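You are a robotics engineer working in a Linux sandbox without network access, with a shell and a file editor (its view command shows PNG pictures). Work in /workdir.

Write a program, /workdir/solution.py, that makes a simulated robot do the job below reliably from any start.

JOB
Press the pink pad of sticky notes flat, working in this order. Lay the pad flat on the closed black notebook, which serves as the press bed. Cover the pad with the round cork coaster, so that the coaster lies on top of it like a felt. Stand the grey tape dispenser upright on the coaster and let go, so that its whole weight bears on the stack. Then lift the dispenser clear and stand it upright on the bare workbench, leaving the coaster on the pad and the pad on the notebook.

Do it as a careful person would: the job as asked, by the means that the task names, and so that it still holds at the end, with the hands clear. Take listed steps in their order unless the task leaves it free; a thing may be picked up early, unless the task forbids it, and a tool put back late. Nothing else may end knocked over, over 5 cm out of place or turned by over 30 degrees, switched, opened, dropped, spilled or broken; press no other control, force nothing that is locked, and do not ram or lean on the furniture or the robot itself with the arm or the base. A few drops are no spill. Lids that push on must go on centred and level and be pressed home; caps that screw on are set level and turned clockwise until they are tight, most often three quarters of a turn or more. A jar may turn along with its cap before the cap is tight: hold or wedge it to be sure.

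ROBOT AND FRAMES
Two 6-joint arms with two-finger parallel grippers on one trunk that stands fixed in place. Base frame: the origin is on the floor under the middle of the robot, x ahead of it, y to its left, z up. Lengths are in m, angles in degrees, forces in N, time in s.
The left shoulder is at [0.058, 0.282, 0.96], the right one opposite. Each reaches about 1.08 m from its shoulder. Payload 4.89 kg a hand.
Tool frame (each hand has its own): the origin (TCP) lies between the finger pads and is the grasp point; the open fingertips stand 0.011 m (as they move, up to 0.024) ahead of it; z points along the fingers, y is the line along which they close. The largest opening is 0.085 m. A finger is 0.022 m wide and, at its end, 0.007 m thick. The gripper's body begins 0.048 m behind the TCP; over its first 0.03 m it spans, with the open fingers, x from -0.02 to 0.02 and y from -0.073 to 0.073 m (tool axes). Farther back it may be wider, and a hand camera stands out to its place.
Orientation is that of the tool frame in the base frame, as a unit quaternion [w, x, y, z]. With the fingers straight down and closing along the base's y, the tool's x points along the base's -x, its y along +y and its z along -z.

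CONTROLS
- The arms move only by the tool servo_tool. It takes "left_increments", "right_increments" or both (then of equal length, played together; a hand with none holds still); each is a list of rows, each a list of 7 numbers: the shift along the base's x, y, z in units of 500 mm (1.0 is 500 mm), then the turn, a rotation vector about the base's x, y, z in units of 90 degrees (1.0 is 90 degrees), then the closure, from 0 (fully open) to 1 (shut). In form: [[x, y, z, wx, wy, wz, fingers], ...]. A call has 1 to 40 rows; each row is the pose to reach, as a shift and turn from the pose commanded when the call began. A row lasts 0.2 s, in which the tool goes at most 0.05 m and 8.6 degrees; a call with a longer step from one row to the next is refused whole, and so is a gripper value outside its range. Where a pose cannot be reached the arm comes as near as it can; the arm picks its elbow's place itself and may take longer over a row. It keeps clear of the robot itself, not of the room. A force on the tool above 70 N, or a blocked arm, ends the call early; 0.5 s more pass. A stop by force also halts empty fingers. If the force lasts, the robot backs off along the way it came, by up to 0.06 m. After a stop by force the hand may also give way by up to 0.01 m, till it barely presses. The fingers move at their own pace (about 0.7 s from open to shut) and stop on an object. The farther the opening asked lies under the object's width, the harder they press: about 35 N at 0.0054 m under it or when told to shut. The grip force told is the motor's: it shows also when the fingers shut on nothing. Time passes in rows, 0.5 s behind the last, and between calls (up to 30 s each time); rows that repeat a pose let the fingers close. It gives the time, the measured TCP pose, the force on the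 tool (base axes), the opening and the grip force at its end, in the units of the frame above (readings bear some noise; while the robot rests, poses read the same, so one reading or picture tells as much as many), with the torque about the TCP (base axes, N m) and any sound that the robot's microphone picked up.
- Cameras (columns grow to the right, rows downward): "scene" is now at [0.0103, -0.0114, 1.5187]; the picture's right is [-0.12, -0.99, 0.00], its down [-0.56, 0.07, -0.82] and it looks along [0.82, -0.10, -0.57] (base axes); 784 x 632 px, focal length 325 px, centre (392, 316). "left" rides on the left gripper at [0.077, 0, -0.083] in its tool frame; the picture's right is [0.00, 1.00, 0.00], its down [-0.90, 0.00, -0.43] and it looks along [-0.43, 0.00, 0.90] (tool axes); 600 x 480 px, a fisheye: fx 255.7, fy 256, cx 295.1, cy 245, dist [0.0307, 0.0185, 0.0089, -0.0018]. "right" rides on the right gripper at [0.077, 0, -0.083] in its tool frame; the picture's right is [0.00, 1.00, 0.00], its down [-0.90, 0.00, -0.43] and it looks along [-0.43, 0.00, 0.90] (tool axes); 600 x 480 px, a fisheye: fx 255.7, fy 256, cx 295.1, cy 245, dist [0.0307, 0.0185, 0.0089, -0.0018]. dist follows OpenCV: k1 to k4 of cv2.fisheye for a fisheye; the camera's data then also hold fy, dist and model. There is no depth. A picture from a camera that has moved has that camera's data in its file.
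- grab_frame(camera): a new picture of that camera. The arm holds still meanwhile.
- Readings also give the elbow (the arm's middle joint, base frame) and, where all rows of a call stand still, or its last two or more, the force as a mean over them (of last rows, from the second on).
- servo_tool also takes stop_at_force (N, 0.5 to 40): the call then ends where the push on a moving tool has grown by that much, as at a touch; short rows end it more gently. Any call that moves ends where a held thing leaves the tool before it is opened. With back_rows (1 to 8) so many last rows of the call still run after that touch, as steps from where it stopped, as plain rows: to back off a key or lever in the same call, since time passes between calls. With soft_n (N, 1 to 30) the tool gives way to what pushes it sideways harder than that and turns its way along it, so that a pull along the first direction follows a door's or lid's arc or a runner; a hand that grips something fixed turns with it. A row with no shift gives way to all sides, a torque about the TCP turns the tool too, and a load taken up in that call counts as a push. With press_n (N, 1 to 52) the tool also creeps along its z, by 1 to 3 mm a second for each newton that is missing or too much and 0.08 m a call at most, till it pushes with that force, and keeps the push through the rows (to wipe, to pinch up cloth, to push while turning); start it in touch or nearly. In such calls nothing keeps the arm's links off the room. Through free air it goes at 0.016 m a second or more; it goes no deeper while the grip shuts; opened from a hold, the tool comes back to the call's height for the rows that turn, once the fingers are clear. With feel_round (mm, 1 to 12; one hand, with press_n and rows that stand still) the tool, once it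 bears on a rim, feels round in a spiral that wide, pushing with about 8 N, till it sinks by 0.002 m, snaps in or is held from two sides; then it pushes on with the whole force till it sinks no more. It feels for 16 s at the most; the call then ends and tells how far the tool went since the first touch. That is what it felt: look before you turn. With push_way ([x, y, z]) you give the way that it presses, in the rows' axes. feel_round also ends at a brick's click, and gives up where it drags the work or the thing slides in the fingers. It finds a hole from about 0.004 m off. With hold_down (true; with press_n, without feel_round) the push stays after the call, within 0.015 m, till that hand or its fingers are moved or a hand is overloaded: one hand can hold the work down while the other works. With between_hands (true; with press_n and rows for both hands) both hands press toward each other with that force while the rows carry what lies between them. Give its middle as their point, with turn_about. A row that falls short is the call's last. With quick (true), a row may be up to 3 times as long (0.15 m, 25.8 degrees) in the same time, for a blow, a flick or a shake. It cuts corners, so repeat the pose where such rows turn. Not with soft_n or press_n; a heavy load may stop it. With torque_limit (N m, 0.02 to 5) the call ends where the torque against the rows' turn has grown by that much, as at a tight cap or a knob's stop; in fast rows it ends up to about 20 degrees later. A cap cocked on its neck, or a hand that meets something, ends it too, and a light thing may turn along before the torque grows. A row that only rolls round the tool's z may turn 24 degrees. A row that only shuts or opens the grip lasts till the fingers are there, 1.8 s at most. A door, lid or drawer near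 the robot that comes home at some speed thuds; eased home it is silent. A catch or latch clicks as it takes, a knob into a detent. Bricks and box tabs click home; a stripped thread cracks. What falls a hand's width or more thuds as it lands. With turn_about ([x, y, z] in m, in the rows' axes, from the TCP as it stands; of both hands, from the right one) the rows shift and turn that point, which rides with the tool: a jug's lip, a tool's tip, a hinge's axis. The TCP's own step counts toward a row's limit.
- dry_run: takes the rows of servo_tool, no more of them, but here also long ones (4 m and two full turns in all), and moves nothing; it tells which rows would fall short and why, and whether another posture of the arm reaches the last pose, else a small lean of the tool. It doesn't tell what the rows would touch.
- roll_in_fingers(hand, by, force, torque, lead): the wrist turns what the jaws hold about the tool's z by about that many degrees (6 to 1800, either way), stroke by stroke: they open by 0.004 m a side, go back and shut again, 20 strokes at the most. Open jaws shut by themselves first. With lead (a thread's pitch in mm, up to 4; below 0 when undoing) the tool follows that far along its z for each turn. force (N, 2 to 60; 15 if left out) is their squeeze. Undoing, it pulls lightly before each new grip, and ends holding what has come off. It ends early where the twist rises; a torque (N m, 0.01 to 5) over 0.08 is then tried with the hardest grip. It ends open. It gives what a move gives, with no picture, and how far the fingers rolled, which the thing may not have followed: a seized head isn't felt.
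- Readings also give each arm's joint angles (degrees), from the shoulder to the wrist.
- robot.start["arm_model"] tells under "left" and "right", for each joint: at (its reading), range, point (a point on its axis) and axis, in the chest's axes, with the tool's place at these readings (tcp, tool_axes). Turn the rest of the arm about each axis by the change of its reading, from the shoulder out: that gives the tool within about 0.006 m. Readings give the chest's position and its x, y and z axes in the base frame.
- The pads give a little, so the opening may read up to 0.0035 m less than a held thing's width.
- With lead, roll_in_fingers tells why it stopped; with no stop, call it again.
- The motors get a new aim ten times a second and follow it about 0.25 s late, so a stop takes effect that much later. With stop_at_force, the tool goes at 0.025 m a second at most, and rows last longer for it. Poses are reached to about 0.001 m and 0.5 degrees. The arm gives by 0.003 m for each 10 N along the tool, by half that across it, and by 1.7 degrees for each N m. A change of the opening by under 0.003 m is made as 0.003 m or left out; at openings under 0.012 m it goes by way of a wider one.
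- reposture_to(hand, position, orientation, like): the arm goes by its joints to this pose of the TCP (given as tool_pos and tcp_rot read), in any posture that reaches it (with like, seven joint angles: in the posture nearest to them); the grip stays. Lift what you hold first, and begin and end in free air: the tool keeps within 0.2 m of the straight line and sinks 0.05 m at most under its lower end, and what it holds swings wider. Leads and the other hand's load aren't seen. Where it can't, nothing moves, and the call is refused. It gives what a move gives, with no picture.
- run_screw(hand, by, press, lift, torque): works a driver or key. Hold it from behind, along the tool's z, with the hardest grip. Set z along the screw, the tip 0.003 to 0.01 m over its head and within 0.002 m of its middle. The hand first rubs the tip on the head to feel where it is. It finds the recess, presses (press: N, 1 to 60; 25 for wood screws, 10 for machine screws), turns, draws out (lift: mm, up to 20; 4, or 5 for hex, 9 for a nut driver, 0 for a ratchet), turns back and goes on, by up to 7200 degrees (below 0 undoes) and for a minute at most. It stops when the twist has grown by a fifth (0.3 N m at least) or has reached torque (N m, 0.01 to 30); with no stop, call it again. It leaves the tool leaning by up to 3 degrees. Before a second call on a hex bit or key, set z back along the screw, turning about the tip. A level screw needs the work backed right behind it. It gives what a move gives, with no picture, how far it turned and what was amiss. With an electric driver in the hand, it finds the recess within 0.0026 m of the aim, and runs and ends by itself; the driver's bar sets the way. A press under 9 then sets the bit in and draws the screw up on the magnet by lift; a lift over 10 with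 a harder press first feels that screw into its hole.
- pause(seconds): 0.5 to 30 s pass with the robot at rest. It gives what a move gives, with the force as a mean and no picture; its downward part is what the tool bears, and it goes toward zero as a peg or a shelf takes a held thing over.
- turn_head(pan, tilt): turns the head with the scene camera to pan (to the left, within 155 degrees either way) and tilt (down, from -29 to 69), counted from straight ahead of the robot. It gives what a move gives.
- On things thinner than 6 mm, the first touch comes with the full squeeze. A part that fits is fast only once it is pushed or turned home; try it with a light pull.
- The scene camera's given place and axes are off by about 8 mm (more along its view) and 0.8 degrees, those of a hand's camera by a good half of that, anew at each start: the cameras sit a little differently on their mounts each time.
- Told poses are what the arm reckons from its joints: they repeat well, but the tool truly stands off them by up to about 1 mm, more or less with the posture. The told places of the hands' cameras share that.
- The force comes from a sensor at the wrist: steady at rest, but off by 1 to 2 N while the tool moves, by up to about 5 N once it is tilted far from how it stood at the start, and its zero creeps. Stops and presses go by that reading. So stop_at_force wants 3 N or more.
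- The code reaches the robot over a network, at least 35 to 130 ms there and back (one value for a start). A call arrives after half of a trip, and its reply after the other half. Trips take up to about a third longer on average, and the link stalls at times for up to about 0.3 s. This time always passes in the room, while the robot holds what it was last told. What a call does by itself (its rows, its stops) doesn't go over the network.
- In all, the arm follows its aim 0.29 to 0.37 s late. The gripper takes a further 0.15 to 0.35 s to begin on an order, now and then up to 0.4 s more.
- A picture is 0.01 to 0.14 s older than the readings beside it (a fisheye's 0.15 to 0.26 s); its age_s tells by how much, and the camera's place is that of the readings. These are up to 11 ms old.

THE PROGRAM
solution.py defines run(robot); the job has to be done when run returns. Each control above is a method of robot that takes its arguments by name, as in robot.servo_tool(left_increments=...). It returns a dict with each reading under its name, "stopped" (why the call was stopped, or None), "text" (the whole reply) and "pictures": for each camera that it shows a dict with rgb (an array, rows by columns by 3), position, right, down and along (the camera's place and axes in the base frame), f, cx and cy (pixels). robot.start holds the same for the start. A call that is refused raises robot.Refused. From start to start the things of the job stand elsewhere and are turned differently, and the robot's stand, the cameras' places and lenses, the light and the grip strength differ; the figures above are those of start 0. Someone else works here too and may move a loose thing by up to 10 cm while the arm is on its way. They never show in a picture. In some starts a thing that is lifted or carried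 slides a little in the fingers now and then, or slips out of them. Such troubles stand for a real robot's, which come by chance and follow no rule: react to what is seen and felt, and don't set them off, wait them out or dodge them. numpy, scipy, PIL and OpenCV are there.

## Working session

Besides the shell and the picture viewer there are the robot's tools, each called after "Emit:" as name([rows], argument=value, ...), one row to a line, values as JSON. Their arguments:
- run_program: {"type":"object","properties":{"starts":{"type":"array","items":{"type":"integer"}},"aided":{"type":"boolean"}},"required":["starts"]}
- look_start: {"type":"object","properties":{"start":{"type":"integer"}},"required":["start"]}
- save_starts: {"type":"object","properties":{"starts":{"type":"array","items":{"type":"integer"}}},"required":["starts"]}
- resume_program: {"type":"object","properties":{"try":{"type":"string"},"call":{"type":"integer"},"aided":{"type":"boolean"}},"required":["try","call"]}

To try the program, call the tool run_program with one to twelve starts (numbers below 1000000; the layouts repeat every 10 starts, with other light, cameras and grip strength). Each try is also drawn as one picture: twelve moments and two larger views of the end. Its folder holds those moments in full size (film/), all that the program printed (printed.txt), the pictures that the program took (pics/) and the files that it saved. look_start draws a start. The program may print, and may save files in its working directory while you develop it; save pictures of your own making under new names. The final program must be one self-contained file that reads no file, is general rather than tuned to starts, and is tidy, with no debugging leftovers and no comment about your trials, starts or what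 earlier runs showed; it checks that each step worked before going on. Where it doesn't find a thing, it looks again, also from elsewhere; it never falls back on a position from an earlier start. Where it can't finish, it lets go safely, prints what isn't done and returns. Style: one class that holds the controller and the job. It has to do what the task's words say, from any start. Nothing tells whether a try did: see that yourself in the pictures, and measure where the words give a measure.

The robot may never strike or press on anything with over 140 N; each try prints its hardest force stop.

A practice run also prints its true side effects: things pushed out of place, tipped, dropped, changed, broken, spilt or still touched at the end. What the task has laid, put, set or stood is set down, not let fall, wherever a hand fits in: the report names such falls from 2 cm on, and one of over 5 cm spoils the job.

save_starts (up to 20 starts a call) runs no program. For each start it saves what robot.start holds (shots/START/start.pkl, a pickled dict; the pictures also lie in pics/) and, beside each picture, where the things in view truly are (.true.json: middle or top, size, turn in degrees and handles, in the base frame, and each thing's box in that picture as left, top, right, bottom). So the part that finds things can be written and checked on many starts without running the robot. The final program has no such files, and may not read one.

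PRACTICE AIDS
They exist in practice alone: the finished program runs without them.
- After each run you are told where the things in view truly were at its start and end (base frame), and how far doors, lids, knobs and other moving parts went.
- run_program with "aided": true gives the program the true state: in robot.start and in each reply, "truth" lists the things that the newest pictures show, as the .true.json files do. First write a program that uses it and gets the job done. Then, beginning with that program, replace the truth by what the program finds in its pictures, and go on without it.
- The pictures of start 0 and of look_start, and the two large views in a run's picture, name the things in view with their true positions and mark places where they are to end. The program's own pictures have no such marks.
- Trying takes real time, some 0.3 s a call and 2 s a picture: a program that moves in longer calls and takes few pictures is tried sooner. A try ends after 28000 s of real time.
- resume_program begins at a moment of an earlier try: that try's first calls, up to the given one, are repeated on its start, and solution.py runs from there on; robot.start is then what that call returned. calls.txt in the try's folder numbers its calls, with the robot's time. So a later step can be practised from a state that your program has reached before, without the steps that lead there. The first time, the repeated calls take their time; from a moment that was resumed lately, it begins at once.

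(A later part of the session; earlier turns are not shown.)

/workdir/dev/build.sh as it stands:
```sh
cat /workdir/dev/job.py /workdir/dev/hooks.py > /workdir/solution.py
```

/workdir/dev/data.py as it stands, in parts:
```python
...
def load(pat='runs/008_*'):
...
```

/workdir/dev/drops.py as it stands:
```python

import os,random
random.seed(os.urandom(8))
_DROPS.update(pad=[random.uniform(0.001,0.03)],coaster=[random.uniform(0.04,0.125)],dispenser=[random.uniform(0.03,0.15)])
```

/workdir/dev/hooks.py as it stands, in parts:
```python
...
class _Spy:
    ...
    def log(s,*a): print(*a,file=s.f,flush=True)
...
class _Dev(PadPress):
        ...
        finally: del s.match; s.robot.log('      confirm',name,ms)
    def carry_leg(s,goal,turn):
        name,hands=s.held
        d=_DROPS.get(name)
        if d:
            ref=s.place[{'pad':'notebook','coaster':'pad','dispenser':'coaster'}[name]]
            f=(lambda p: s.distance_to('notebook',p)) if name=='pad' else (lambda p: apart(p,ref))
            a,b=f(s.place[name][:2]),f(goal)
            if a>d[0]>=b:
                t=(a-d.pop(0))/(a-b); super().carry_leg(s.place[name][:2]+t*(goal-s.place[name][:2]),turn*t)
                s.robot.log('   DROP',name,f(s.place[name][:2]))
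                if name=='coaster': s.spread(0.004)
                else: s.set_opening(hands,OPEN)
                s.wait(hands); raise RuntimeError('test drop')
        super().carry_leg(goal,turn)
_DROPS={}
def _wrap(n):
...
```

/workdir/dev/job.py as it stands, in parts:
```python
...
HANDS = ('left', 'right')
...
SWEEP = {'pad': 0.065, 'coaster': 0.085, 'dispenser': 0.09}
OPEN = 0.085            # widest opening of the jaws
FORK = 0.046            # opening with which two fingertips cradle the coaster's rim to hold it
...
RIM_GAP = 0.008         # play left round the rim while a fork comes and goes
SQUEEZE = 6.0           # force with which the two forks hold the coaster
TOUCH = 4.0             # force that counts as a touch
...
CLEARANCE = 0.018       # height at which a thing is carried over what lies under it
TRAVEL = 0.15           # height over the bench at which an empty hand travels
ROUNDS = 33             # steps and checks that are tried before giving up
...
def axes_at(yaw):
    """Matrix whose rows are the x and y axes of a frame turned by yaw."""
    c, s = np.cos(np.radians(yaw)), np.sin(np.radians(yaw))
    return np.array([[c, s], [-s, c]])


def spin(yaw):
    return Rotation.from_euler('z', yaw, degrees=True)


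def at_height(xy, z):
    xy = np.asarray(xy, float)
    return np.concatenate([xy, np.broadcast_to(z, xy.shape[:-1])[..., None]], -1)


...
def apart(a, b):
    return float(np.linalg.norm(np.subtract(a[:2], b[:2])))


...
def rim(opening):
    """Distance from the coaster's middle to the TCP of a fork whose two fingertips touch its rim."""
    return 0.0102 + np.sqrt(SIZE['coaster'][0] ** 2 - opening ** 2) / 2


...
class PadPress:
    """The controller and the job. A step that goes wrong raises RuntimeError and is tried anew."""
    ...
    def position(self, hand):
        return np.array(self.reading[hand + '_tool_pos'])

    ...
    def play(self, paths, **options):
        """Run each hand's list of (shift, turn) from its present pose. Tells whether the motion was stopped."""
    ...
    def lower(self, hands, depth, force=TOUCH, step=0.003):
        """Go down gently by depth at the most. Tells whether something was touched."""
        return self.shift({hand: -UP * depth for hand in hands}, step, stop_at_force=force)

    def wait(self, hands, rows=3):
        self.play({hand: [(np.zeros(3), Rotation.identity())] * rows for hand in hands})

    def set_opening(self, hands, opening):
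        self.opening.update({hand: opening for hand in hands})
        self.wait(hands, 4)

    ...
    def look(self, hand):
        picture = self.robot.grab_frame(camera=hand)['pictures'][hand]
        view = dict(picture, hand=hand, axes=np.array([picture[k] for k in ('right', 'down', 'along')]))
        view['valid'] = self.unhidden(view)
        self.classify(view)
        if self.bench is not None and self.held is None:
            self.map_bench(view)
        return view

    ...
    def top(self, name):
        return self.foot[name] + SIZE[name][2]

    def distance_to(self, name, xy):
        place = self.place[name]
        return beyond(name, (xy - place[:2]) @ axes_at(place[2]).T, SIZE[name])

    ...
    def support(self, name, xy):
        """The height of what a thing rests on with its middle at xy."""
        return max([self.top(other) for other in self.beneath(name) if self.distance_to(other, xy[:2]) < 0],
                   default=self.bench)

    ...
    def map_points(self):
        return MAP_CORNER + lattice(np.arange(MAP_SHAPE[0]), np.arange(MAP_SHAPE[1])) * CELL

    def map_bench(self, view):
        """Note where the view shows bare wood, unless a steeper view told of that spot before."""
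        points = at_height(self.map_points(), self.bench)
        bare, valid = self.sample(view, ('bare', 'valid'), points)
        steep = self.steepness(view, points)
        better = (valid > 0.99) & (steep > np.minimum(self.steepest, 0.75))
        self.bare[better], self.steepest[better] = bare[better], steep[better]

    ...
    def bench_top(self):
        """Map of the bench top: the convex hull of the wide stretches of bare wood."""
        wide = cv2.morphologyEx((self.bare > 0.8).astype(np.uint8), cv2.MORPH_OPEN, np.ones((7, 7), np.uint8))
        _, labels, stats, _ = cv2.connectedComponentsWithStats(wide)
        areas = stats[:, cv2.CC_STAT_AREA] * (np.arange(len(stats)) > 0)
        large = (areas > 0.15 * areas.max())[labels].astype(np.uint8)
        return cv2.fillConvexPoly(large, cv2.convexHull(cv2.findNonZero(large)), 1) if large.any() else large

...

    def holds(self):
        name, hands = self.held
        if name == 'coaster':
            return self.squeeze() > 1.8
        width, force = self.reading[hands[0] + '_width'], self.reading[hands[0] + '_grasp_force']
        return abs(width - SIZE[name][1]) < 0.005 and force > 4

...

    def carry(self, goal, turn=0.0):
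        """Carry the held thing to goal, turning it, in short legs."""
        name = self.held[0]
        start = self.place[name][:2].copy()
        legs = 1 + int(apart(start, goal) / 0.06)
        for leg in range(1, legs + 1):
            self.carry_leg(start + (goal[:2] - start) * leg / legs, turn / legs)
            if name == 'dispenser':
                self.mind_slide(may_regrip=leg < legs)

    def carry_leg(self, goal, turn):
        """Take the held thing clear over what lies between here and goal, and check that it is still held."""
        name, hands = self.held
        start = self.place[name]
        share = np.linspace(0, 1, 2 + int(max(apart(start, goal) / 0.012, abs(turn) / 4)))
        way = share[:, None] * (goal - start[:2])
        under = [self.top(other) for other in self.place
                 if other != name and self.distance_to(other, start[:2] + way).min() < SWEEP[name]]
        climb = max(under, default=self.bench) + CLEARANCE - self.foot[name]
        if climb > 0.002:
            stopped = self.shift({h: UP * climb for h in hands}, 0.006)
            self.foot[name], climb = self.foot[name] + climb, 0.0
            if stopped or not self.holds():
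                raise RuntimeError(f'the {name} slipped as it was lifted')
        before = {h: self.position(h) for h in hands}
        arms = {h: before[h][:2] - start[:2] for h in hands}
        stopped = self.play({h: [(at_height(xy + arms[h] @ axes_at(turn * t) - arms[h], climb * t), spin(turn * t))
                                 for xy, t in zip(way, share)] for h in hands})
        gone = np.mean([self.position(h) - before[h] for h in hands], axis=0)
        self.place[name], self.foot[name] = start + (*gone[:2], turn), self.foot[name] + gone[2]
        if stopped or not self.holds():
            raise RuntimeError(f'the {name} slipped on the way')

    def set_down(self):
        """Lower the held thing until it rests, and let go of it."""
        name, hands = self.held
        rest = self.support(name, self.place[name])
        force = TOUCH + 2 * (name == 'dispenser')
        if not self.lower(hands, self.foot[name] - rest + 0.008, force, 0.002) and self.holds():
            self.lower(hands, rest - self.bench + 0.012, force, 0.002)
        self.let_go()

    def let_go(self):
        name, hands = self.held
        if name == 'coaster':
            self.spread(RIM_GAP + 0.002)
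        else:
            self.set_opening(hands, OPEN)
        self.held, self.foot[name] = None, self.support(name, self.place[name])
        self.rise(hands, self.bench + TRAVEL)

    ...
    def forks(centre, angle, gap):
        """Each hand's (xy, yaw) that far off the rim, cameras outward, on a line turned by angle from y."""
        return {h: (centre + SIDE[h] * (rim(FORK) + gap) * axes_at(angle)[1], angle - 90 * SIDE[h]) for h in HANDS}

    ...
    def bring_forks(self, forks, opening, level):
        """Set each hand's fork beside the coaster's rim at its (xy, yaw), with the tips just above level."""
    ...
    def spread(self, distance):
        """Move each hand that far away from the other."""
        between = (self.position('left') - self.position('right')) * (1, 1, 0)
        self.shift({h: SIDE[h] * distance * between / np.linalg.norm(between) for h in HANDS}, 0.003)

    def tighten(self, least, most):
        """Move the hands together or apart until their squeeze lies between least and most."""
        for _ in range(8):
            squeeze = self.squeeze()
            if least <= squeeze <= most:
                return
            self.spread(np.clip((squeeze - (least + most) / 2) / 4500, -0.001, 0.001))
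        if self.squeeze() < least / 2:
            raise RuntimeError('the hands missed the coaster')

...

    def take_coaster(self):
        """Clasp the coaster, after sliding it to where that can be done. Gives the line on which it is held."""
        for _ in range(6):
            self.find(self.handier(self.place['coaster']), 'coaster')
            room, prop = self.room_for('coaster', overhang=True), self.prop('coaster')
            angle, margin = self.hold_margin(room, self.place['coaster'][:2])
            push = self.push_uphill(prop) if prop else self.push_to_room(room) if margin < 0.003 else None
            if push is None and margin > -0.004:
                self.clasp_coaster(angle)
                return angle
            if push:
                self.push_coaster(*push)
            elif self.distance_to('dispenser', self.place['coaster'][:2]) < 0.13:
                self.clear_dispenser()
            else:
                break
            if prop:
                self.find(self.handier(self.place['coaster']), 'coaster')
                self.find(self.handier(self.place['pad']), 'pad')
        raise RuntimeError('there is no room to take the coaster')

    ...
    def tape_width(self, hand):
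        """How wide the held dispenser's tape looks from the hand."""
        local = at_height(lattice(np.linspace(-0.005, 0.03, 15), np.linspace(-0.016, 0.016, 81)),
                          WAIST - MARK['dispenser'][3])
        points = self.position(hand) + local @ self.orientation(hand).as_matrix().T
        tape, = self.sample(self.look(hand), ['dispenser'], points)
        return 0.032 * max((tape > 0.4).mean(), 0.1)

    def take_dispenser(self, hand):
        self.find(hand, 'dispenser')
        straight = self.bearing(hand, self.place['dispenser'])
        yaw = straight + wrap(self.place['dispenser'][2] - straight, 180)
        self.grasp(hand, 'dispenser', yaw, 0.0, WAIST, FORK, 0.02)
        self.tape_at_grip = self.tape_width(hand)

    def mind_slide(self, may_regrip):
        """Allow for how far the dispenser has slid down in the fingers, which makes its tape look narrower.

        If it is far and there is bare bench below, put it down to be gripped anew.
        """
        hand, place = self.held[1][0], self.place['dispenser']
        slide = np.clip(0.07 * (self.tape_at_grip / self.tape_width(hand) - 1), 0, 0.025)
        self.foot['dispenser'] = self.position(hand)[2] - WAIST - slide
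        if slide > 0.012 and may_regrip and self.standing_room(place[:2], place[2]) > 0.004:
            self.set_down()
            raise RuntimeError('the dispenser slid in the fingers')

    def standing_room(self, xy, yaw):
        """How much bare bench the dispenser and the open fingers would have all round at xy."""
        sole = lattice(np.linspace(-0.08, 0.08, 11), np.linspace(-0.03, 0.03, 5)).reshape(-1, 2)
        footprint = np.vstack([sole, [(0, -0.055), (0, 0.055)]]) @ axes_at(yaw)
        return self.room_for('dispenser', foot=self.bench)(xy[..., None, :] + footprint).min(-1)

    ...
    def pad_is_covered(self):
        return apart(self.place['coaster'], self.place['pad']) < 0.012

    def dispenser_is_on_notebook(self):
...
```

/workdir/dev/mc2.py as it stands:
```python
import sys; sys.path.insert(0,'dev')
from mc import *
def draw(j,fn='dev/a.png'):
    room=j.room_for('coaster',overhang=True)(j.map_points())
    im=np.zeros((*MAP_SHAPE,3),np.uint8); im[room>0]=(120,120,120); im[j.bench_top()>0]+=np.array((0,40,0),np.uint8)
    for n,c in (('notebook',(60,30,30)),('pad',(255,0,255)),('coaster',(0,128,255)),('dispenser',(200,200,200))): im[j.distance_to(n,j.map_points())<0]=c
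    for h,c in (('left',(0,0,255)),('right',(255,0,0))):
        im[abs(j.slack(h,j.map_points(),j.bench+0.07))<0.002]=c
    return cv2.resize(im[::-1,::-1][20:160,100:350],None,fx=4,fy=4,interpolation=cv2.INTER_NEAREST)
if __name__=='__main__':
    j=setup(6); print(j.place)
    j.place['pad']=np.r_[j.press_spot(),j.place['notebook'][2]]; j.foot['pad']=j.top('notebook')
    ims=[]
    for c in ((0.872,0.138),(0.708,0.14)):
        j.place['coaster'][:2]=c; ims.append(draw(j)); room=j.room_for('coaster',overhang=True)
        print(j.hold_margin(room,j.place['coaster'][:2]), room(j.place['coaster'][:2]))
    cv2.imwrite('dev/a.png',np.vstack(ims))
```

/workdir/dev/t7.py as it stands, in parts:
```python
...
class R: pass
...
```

```bash
cd /workdir; for k in 248 138 241 244; do echo == $k; grep -B9 -A7 "^!! carry RuntimeError('the coaster" runs/020_start$k/log.txt | grep -v " pic " | grep -v '!! cover' | cut -c1-260; done
```

```text
== 248
 92 156s servo l3 [0.771, 0.2368, 0.8243] F[1.8, 7.3, -0.3] w0.0343 g2.2 r3 [0.7414, 0.1262, 0.8227] F[-1.9, -6.8, 0.1] w0.034 g2.1  
      squeeze 7.5 rim 57.2
 93 158s servo l6 [0.7712, 0.1875, 0.8245] F[2.4, 7.8, 0.4] w0.0343 g1.6 r6 [0.7417, 0.0768, 0.8221] F[-2.1, -6.6, 0.2] w0.034 g1.5  
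 94 159s servo l3 [0.7712, 0.1876, 0.8245] F[2.7, 8.0, 0.5] w0.034 g1.9 r3 [0.7417, 0.0769, 0.8222] F[-1.8, -6.5, -0.1] w0.034 g1.5  
      squeeze 7.8 rim 57.3
 95 161s servo l6 [0.7724, 0.1372, 0.8237] F[1.4, 7.7, 0.1] w0.034 g1.4 r6 [0.7431, 0.0266, 0.8221] F[-2.1, -6.2, 0.2] w0.034 g1.7  
 96 163s servo l3 [0.7722, 0.1371, 0.8236] F[0.8, 7.1, -0.1] w0.034 g1.7 r3 [0.7429, 0.0264, 0.8223] F[-1.5, -5.5, 0.3] w0.034 g1.6  
      squeeze 6.6 rim 57.3
 97 166s servo l6 [0.7729, 0.087, 0.8246] F[-0.1, 2.8, 0.4] w0.0332 g0.4 r6 [0.7434, -0.0241, 0.8229] F[-0.4, -1.4, 1.1] w0.0328 g0.6  stopped in row 6 (left hand): the held thing left the tool; the commanded pose is now the measured one
!! carry RuntimeError('the coaster slipped on the way')
>> recover
 98 167s servo l3 [0.773, 0.0865, 0.8246] F[0.5, 3.3, 0.2] w0.036 g0.1 r3 [0.7435, -0.0243, 0.8231] F[-0.8, -2.1, 0.9] w0.036 g0.1  
      squeeze 3.0 rim 57.3
>> carry [ 7.54969092e-01  2.08277209e-01 -5.83628519e-04]
 99 169s servo l6 [0.7714, 0.1455, 0.8245] F[-0.4, 0.0, 0.4] w0.036 g0.1 r6 [0.7423, 0.0352, 0.8227] F[-0.1, -0.2, 0.5] w0.036 g0.1  
100 170s servo l3 [0.7714, 0.1455, 0.8246] F[-0.3, -0.1, 0.7] w0.036 g0.0 r3 [0.7423, 0.0352, 0.8228] F[0.1, -0.2, 0.5] w0.036 g0.0  
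      squeeze 0.2 rim 57.0
!! carry RuntimeError('the coaster slipped on the way')
101 172s servo l3 [0.7714, 0.1455, 0.8246] F[-0.4, -0.1, 0.6] w0.036 g0.1 r3 [0.7423, 0.0352, 0.8228] F[0.3, 0.0, 0.8] w0.036 g0.0  
      squeeze 0.1 rim 57.0
102 173s servo l4 [0.7739, 0.1551, 0.8244] F[-0.3, -0.1, 0.8] w0.036 g0.1 r4 [0.7396, 0.0252, 0.8234] F[0.0, 0.6, 0.4] w0.036 g0.1  
103 175s servo l4 [0.7743, 0.1552, 0.9091] F[0.3, 0.4, -0.3] w0.036 g0.0 r4 [0.7393, 0.0247, 0.9083] F[-0.1, 0.6, 0.0] w0.036 g0.1  
>> check_things
104 179s servo r17 [0.5001, -0.4995, 0.9797] F[0.1, 0.6, 0.2] w0.0852 g0.1  
105 183s servo l17 [0.7908, 0.4575, 0.9494] F[-0.5, 0.4, 0.4] w0.0852 g0.0  
== 138
      squeeze 4.8 rim 56.4
134 224s servo l4 [0.7687, 0.2644, 0.7842] F[1.6, 6.4, 1.6] w0.0331 g1.4 r4 [0.739, 0.1545, 0.7829] F[-2.2, -5.8, 2.7] w0.036 g1.1  
135 226s servo l3 [0.7687, 0.2644, 0.7842] F[1.4, 6.4, 1.5] w0.0331 g1.8 r3 [0.739, 0.1545, 0.7829] F[-2.4, -5.8, 2.4] w0.036 g0.9  
      squeeze 6.3 rim 56.9
>> carry [0.75426524 0.17921157]
136 228s servo l6 [0.7687, 0.2638, 0.8148] F[2.4, 6.6, 0.0] w0.0331 g1.3 r6 [0.739, 0.1539, 0.8126] F[-2.4, -6.5, -0.3] w0.036 g0.6  
137 229s servo l3 [0.7688, 0.2638, 0.8149] F[2.6, 6.8, 0.2] w0.0331 g1.1 r3 [0.739, 0.1539, 0.8127] F[-2.3, -6.6, -0.6] w0.036 g0.2  
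      squeeze 7.0 rim 56.9
138 232s servo l4 [0.7685, 0.2339, 0.8144] F[0.0, 2.0, 0.3] w0.0364 g0.0 r4 [0.7397, 0.1244, 0.813] F[-0.2, -0.9, -0.3] w0.036 g0.2  stopped in row 4 (left hand): the held thing left the tool; the commanded pose is now the measured one
!! carry RuntimeError('the coaster slipped on the way')
>> recover
139 233s servo l3 [0.7685, 0.234, 0.8143] F[-0.4, 1.6, 0.4] w0.0364 g0.3 r3 [0.7396, 0.1243, 0.8128] F[-0.1, -0.7, -0.3] w0.036 g0.9  
      squeeze 1.0 rim 56.7
140 234s servo l3 [0.7685, 0.234, 0.8143] F[0.2, 1.8, 0.5] w0.0364 g0.2 r3 [0.7396, 0.1243, 0.8128] F[-0.2, -0.8, 0.0] w0.036 g0.6  
      squeeze 1.2 rim 56.7
141 236s servo l4 [0.7711, 0.2434, 0.8142] F[-0.2, -0.2, 0.3] w0.0364 g0.1 r4 [0.7371, 0.1146, 0.8133] F[0.4, -0.2, 0.0] w0.0356 g0.2  
== 241
128 205s servo l3 [0.813, 0.2575, 0.8159] F[4.9, 5.2, -0.4] w0.0357 g0.1 r3 [0.7335, 0.1767, 0.8131] F[-5.3, -5.5, -0.3] w0.0357 g0.2  
      squeeze 7.0 rim 56.7
129 206s servo l2 [0.8108, 0.2465, 0.8159] F[5.1, 5.8, 0.5] w0.0357 g0.5 r2 [0.7315, 0.1654, 0.8132] F[-5.1, -5.2, -0.3] w0.0357 g0.1  
130 207s servo l3 [0.8103, 0.2467, 0.8162] F[5.9, 5.9, 0.3] w0.0357 g0.2 r3 [0.7312, 0.1655, 0.8135] F[-5.3, -5.6, -0.6] w0.0357 g0.3  
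      squeeze 7.6 rim 56.7
      confirm pad [0.99, 0.99]
>> carry [0.74196051 0.05873281] 0
132 208s servo l2 [0.8103, 0.2469, 0.816] F[0.9, 1.0, 0.1] w0.0357 g0.2 r2 [0.731, 0.1654, 0.8133] F[-0.8, -1.6, -0.5] w0.0357 g0.1  stopped in row 2 (left hand): the arm was blocked (hand on something outside); the commanded pose is now the measured one
!! carry RuntimeError('the coaster slipped as it was lifted')
>> recover
133 209s servo l3 [0.8104, 0.2469, 0.8163] F[1.1, 0.7, 0.1] w0.0357 g0.1 r3 [0.7311, 0.1654, 0.8136] F[-1.2, -1.2, -0.3] w0.0357 g0.1  
      squeeze 1.1 rim 56.9
134 211s servo l3 [0.8105, 0.2469, 0.8163] F[1.2, 0.9, 0.0] w0.0357 g0.1 r3 [0.7311, 0.1654, 0.8136] F[-1.0, -1.1, -0.5] w0.0357 g0.1  
      squeeze 1.1 rim 56.9
135 212s servo l4 [0.8169, 0.254, 0.8166] F[-0.3, -0.6, -0.1] w0.0357 g0.1 r4 [0.7242, 0.1583, 0.8137] F[-0.4, 0.2, 0.3] w0.0357 g0.1  
== 244
 94 161s servo l4 [0.8055, 0.2243, 0.8024] F[4.8, 5.6, 0.2] w0.0344 g2.4 r4 [0.7246, 0.1431, 0.7997] F[-4.6, -4.2, -0.7] w0.0348 g2.3  
 95 163s servo l3 [0.8053, 0.2243, 0.8023] F[4.1, 4.8, 0.2] w0.0344 g1.8 r3 [0.7245, 0.143, 0.7999] F[-4.1, -3.4, -0.6] w0.0348 g2.2  
      squeeze 6.0 rim 57.3
 96 164s servo l3 [0.8054, 0.2242, 0.8162] F[5.5, 4.1, -0.1] w0.0344 g1.6 r3 [0.7248, 0.1426, 0.8139] F[-4.3, -4.6, -0.2] w0.0348 g2.5  
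 97 165s servo l3 [0.8054, 0.2242, 0.8163] F[5.4, 4.4, -0.2] w0.0344 g2.3 r3 [0.7247, 0.1426, 0.814] F[-4.3, -4.6, -0.9] w0.0348 g2.6  
      squeeze 6.8 rim 57.4
 98 167s servo l4 [0.8038, 0.1906, 0.8156] F[4.5, 5.2, -0.1] w0.034 g1.8 r4 [0.7229, 0.1094, 0.8129] F[-4.9, -4.3, -0.2] w0.0348 g2.3  
 99 168s servo l3 [0.8038, 0.1907, 0.8154] F[1.0, 1.5, -0.1] w0.0336 g1.1 r3 [0.723, 0.109, 0.8132] F[-0.8, -0.6, -0.5] w0.034 g0.9  stopped in row 2 (right hand): the held thing left the tool; the commanded pose is now the measured one
      squeeze 1.6 rim 57.5
!! carry RuntimeError('the coaster slipped on the way')
>> recover
100 169s servo l3 [0.804, 0.1907, 0.8157] F[0.9, 1.6, -0.2] w0.0336 g0.7 r3 [0.723, 0.1091, 0.8134] F[-0.7, -0.7, -0.6] w0.034 g0.5  
      squeeze 1.6 rim 57.5
101 171s servo l3 [0.804, 0.1907, 0.8156] F[0.5, 1.3, -0.3] w0.0336 g0.3 r3 [0.7229, 0.1091, 0.8134] F[-0.6, -0.3, 0.0] w0.034 g0.4  
      squeeze 1.2 rim 57.5
102 172s servo l4 [0.8109, 0.1973, 0.8158] F[-0.2, -0.3, 0.2] w0.0364 g0.0 r4 [0.7162, 0.1022, 0.8131] F[-0.2, 0.5, -0.4] w0.034 g0.0  
```

```bash
cd /workdir; cp dev/job.py dev/job_v3.py; python - <<'E'
s=open('dev/job.py').read()
def rep(a,b,n=1):
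    global s
    assert s.count(a)==n,(a,s.count(a)); s=s.replace(a,b)
def between(a,b,new):
    global s
    s=s[:s.index(a)]+new+s[s.index(b):]
rep("""TRAVEL = 0.15 ""","""LEG = 0.06              # distance that a thing is carried between two checks of the hold
TRAVEL = 0.15 """)
rep('''    def holds(self):
        name, hands = self.held
        if name == 'coaster':
            return self.squeeze() > 1.8
''','''    def holds(self):
        """Tells whether the thing is still held. The hold on the coaster is renewed, since any stop slackens it."""
        name, hands = self.held
        if name == 'coaster':
            return self.tighten(SQUEEZE - 1.5, SQUEEZE + 4)
''')
between("    def carry(self, goal","    def let_go(self):",'''    def carry(self, goal, turn=0.0):
        """Carry the held thing to goal, turning it, in short legs. A few legs may be cut short and made up for."""
        name = self.held[0]
        goal = np.array([*goal[:2], self.place[name][2] + turn])
        for _ in range(4 + int(apart(goal, self.place[name]) / LEG)):
            legs = 1 + int(apart(goal, self.place[name]) / LEG)
            arrived = self.carry_leg((goal - self.place[name]) / legs) and legs == 1
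            if name == 'dispenser':
                self.mind_slide(may_regrip=not arrived)
            if arrived:
                return
        raise RuntimeError(f'the {name} could not be carried')

    def carry_leg(self, leg):
        """Take the held thing clear over what lies along a leg (x, y, turn). Tells whether it got to the end."""
        name = self.held[0]
        way = self.place[name][:2] + np.linspace(0, 1, 7)[:, None] * leg[:2]
        under = [self.top(other) for other in self.place
                 if other != name and self.distance_to(other, way).min() < SWEEP[name]]
        climb = max(under, default=self.bench) + CLEARANCE - self.foot[name]
        if climb > 0.002:
            return self.glide(np.zeros(2), climb, 0.0) and self.glide(leg[:2], 0.0, leg[2])
        return self.glide(leg[:2], climb, leg[2])

    def glide(self, way, climb, turn):
        """Shift, lift and turn the held thing, and check the hold. Tells whether the motion ran to its end."""
        name, hands = self.held
        count = 1 + int(max(np.linalg.norm(way) / 0.012, climb / 0.006, abs(turn) / 4))
        before, yaw = {h: self.position(h) for h in hands}, self.yaw(hands[0])
        arms = {h: before[h][:2] - self.place[name][:2] for h in hands}
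        stopped = self.play({h: [(at_height(way * t + arms[h] @ axes_at(turn * t) - arms[h], climb * t), spin(turn * t))
                                 for t in np.arange(1, count + 1) / count] for h in hands})
        held, turned = self.holds(), self.yaw(hands[0]) - yaw
        middle = np.mean([self.position(h)[:2] - arms[h] @ axes_at(turned) for h in hands], axis=0)
        self.place[name] = np.array([*middle, self.place[name][2] + turned])
        self.foot[name] += np.mean([self.position(h)[2] - before[h][2] for h in hands])
        if not held:
            raise RuntimeError(f'the {name} slipped out')
        return not stopped

    def set_down(self):
        """Lower the held thing until it rests, and let go of it. A touch that comes too early is tried again."""
        name, hands = self.held
        rest = self.support(name, self.place[name])
        for _ in range(5):
            before = self.position(hands[0])[2]
            touched = self.lower(hands, max(self.foot[name] - rest, 0) + 0.008, TOUCH + 2 * (name == 'dispenser'), 0.002)
            sunk = before - self.position(hands[0])[2]
            self.foot[name] -= sunk
            if touched and (self.foot[name] < rest + 0.004 or sunk < 0.002) or not self.holds():
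                break
        self.let_go()

''')
between("    def tighten(self","    def take_coaster(self):",'''    def fork_play(self):
        """How much farther from the middle each fork is than it would be with both its tips on the rim."""
        return apart(self.position('left'), self.position('right')) / 2 - rim(self.opening['left'])

    def tighten(self, least, most):
        """Move the hands until their squeeze lies between least and most. Tells whether the coaster is there."""
        for _ in range(10):
            squeeze = self.squeeze()
            if self.fork_play() < -0.003:
                return False
            if least <= squeeze <= most:
                return True
            self.spread(np.clip((squeeze - (least + most) / 2) / 4500, -0.001, 0.001))
        return self.squeeze() > least / 2

    def clasp_coaster(self, angle):
        """Take the coaster between both hands' forks; narrowing them centres it, so that all four tips bear."""
        self.bring_forks(self.forks(self.place['coaster'][:2], angle, RIM_GAP), FORK, self.foot['coaster'])
        self.wait(HANDS)
        self.rest_force = {h: np.array(self.reading[h + '_ft_force']) for h in HANDS}
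        self.spread(-RIM_GAP + 0.0015)
        self.held, self.taken_from = ('coaster', HANDS), self.place['coaster'].copy()
        for narrowing in (0.0035, 0.007, 0.0105):
            if not self.tighten(SQUEEZE / 2, SQUEEZE + 1):
                raise RuntimeError('the hands missed the coaster')
            self.set_opening(HANDS, FORK - narrowing)
        if not self.tighten(SQUEEZE, SQUEEZE + 3) or self.fork_play() > 0.005:
            raise RuntimeError('the coaster does not sit between the fingertips')
        self.place['coaster'][:2] = (self.position('left') + self.position('right'))[:2] / 2

''')
open('dev/job.py','w').write(s)
h=open('dev/hooks.py').read()
a=h.index("    def carry_leg(s,goal,turn):"); b=h.index("_DROPS={}")
h=h[:a]+'''    def carry_leg(s,leg):
        name,hands=s.held
        d=_DROPS.get(name)
        if d:
            ref=s.place[{'pad':'notebook','coaster':'pad','dispenser':'coaster'}[name]]
            f=(lambda p: s.distance_to('notebook',p)) if name=='pad' else (lambda p: apart(p,ref))
            a,b=f(s.place[name][:2]),f(s.place[name][:2]+leg[:2])
            if a>d[0]>=b:
                t=(a-d.pop(0))/(a-b); super().carry_leg(t*leg)
                s.robot.log('   DROP',name,f(s.place[name][:2]))
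                if name=='coaster': s.spread(0.004)
                else: s.set_opening(hands,OPEN)
                s.wait(hands); raise RuntimeError('test drop')
        return super().carry_leg(leg)
'''+h[b:]
open('dev/hooks.py','w').write(h)
E
awk 'length>120' dev/job.py
python - <<'E'
import pickle,glob,numpy as np
for d in sorted(glob.glob('/workdir/runs/0[12][09]_start???')):
    L=pickle.load(open(d+'/log.pkl','rb'))
    x=[1e3*np.linalg.norm(e['place']['coaster'][:2]-e['place']['pad'][:2]) for e in L if 'coaster' in e['place'] and 'pad' in e['place']]
    print(d[-12:],sorted({round(v) for v in x if v<30}))
E
grep -h "rim" runs/020_*/log.txt | awk '{print int($4+0.5)}' | sort -n | uniq -c
```

```text
            touched = self.lower(hands, max(self.foot[name] - rest, 0) + 0.008, TOUCH + 2 * (name == 'dispenser'), 0.002)
019_start130 [0, 2]
019_start131 [0, 1, 2]
019_start132 [0, 1]
019_start133 [0, 1]
019_start134 [1, 11, 12]
019_start135 [0, 1]
019_start136 [0, 3, 5]
019_start137 [0]
019_start138 []
019_start139 [0, 1, 2]
020_start138 [1]
020_start241 [0, 1, 2]
020_start242 [1, 2]
020_start243 [0, 1]
020_start244 [0, 1]
020_start245 [0, 1]
020_start246 [0, 1]
020_start247 [1]
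020_start248 [11, 12]
020_start249 [0, 1, 4]
020_start250 [0, 1]
      8 54
     33 55
     54 56
    122 57
     15 58
```

```bash
cd /workdir; python - <<'E'
s=open('dev/job.py').read()
def rep(a,b,n=1):
    global s
    assert s.count(a)==n,(a,s.count(a)); s=s.replace(a,b)
rep('''        rest = self.support(name, self.place[name])
        for _ in range(5):
''','''        rest, force = self.support(name, self.place[name]), TOUCH + 2 * (name == 'dispenser')
        for _ in range(5):
''')
rep("0) + 0.008, TOUCH + 2 * (name == 'dispenser'), 0.002)","0) + 0.008, force, 0.002)")
rep("self.place['pad']) < 0.012\n","self.place['pad']) < (0.015 if self.pressed else 0.01)\n")
open('dev/job.py','w').write(s)
E
awk 'length>120' dev/job.py; for k in 241 246 249; do echo == $k; grep -B8 -A5 "^!! carry RuntimeError('the dispenser slipped" runs/020_start$k/log.txt | grep -v " pic " | cut -c1-200; done; grep -h "^13[12]" runs/020_start241/calls.txt | cut -c1-400
```

```text
== 241
      slide 1.0 
239 365s servo l6 [0.7148, 0.352, 0.8104] F[0.6, 0.9, -5.8] w0.058 g20.6 T[-0.11, 0.13, 0.0] 
      slide 0.9 
241 367s servo l6 [0.7197, 0.2931, 0.81] F[0.6, 1.1, -5.9] w0.058 g21.2 T[-0.14, 0.13, 0.0] 
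      slide 1.8 
243 369s servo l3 [0.72, 0.293, 0.8274] F[-0.1, 0.0, 0.0] w0.058 g0.1  
!! carry RuntimeError('the dispenser slipped as it was lifted')
!! weigh_down RuntimeError('the dispenser slipped as it was lifted')
>> recover
244 371s servo l4 [0.72, 0.2931, 0.8246] F[0.4, 0.5, 0.3] w0.0848 g0.0  
245 372s servo l4 [0.7194, 0.2928, 0.9091] F[0.5, 0.3, -0.4] w0.0848 g0.1  
>> check_things
== 246
      slide 25.0 
195 322s servo l4 [0.7222, 0.277, 0.8318] F[-0.1, 0.0, -6.6] w0.058 g32.2 T[-0.07, -0.02, -0.01] 
196 324s servo l6 [0.7262, 0.2212, 0.8318] F[0.0, 0.1, -5.7] w0.058 g32.0 T[-0.09, 0.02, 0.0] 
      slide 25.0 
198 325s servo l3 [0.7265, 0.222, 0.8465] F[-0.2, -0.2, -6.1] w0.058 g31.9 T[-0.05, -0.02, -0.01] 
199 327s servo l6 [0.7296, 0.1676, 0.847] F[0.2, -0.1, 0.8] w0.0465 g0.0  stopped in row 6 (left hand): the held thing left the tool; the commanded pose is now the measured one
!! carry RuntimeError('the dispenser slipped on the way')
!! weigh_down RuntimeError('the dispenser slipped on the way')
>> recover
200 329s servo l4 [0.7296, 0.1677, 0.8469] F[0.2, 0.1, 0.8] w0.0851 g0.0  
201 331s servo l3 [0.7297, 0.1675, 0.9098] F[-0.3, 0.2, 0.3] w0.0851 g0.0  
>> check_things
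== 249
      slide 23.4 
266 447s servo l4 [0.7178, 0.1802, 0.8301] F[0.2, -0.8, -6.4] w0.058 g26.9 T[0.23, 0.05, 0.0] 
267 448s servo l6 [0.7087, 0.2349, 0.8301] F[0.1, -0.6, -7.2] w0.058 g26.6 T[0.17, 0.05, 0.0] 
      slide 25.0 
269 450s servo l1 [0.7086, 0.235, 0.8341] F[-1.0, -0.5, -6.7] w0.058 g26.8 T[0.15, -0.1, -0.01] 
270 452s servo l6 [0.7, 0.2888, 0.8348] F[-0.2, -0.5, -0.8] w0.0464 g0.1  stopped in row 6 (left hand): the held thing left the tool; the commanded pose is now the measured one
!! carry RuntimeError('the dispenser slipped on the way')
!! put_away RuntimeError('the dispenser slipped on the way')
>> recover
271 454s servo l4 [0.7, 0.2887, 0.8347] F[0.1, -0.5, -0.9] w0.0851 g0.1  
272 455s servo l3 [0.7, 0.289, 0.9098] F[0.6, -0.5, -0.9] w0.0851 g0.0  
>> check_things
131 207.2 s grab_frame
132 208.1 s servo_tool
```

```bash
cd /workdir; python - <<'E'
s=open('dev/job.py').read()
def rep(a,b,n=1):
    global s
    assert s.count(a)==n,(a,s.count(a)); s=s.replace(a,b)
rep('''        if self.bench is not None and self.held is None:
            self.map_bench(view)
''','''        if self.bench is not None and self.held is None and self.position(hand)[2] > self.bench + TRAVEL:
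            self.map_bench(view)
''')
rep('''        self.tape_at_grip = self.tape_width(hand)
''','''        self.tape_at_grip = self.tape_width(hand)
        vacated = self.distance_to('dispenser', self.map_points()) < 0.025
        self.bare[vacated] = self.bench_top()[vacated]
''')
rep("- 1), 0, 0.025)","- 1), 0, 0.035)")
open('dev/job.py','w').write(s)
E
cat > dev/t10.py <<'E'
import sys; sys.path.insert(0,'dev')
from t7 import *
from mc2 import draw
ims=[]
for run,n in (('020_start246',194),('020_start249',265),('019_start131',172)):
    L=pickle.load(open(f'runs/{run}/log.pkl','rb'))
    r=R(); r.start=pickle.load(open('shots/0/start.pkl','rb')); j=PadPress(r); was=None
    for e in L:
        if e['n']>n+4: break
        e['pic']['rgb']=cv2.imdecode(e['pic']['png'],1)
        j.reading=e['reading']; j.mount=e['mount']; j.bench=e['bench'] or .76; j.place=e['place']; j.foot=e['foot']; j.held=e['held']
        r.grab_frame=lambda camera:{'pictures':{camera:e['pic']}}
        j.look(e['hand'])
        if j.held and j.held[0]=='dispenser':
            if not was:
                vac=j.distance_to('dispenser',j.map_points())<0.025; j.bare[vac]=j.bench_top()[vac]
            p=j.place['dispenser']; print(run,e['n'],np.round(p,3),round(float(j.standing_room(p[:2],p[2])),3))
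        was=j.held
    ims.append(cv2.resize(draw(j),None,fx=.6,fy=.6))
cv2.imwrite('dev/a.png',np.vstack(ims))
E
python dev/t10.py
```

```text
020_start246 191 [ 0.719  0.332 98.629] 0.014
020_start246 194 [ 0.722  0.279 98.629] 0.014
020_start246 197 [ 0.726  0.223 98.629] 0.018
020_start249 101 [  0.742   0.281 116.166] 0.005
020_start249 104 [  0.717   0.311 116.166] 0.043
020_start249 106 [  0.691   0.341 116.166] 0.03
020_start249 187 [  0.693   0.34  116.389] 0.026
020_start249 190 [  0.701   0.287 116.389] 0.034
020_start249 192 [  0.708   0.232 116.389] 0.042
020_start249 194 [  0.718   0.179 116.389] 0.05
020_start249 196 [  0.725   0.125 116.389] 0.026
020_start249 199 [7.34000e-01 7.10000e-02 1.16389e+02] -0.027
020_start249 202 [7.42000e-01 1.70000e-02 1.16389e+02] -0.071
020_start249 204 [ 7.51000e-01 -3.70000e-02  1.16389e+02] -0.076
020_start249 206 [ 7.59000e-01 -9.00000e-02  1.16389e+02] -0.076
020_start249 227 [ 7.60000e-01 -8.90000e-02  1.16591e+02] -0.075
020_start249 230 [ 7.52000e-01 -3.60000e-02  1.16591e+02] -0.075
020_start249 233 [7.44000e-01 1.80000e-02 1.16591e+02] -0.073
020_start249 236 [7.34000e-01 7.20000e-02 1.16591e+02] -0.027
020_start249 238 [  0.726   0.126 116.591] 0.028
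020_start249 262 [  0.726   0.127 117.158] 0.029
020_start249 265 [  0.719   0.179 117.158] 0.05
020_start249 268 [  0.709   0.233 117.158] 0.042
019_start131 169 [  0.763   0.506 141.831] 0.018
019_start131 172 [  0.761   0.451 141.831] 0.074
```

View /workdir/dev/a.png

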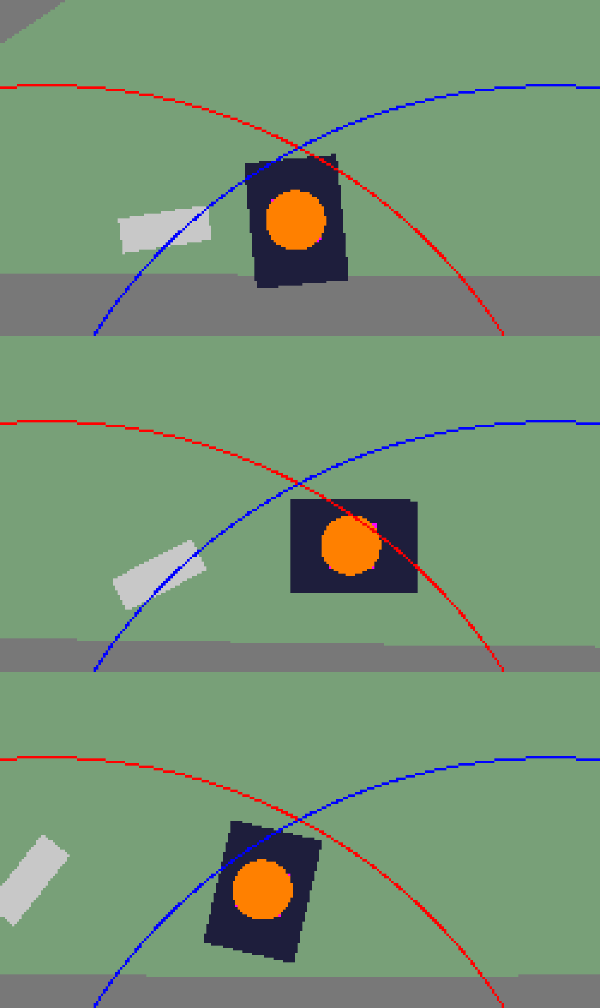

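```bash
cd /workdir; cat dev/job.py dev/hooks.py dev/drops.py > solution.py; python -c "import solution"
```

```text
(no output)
```

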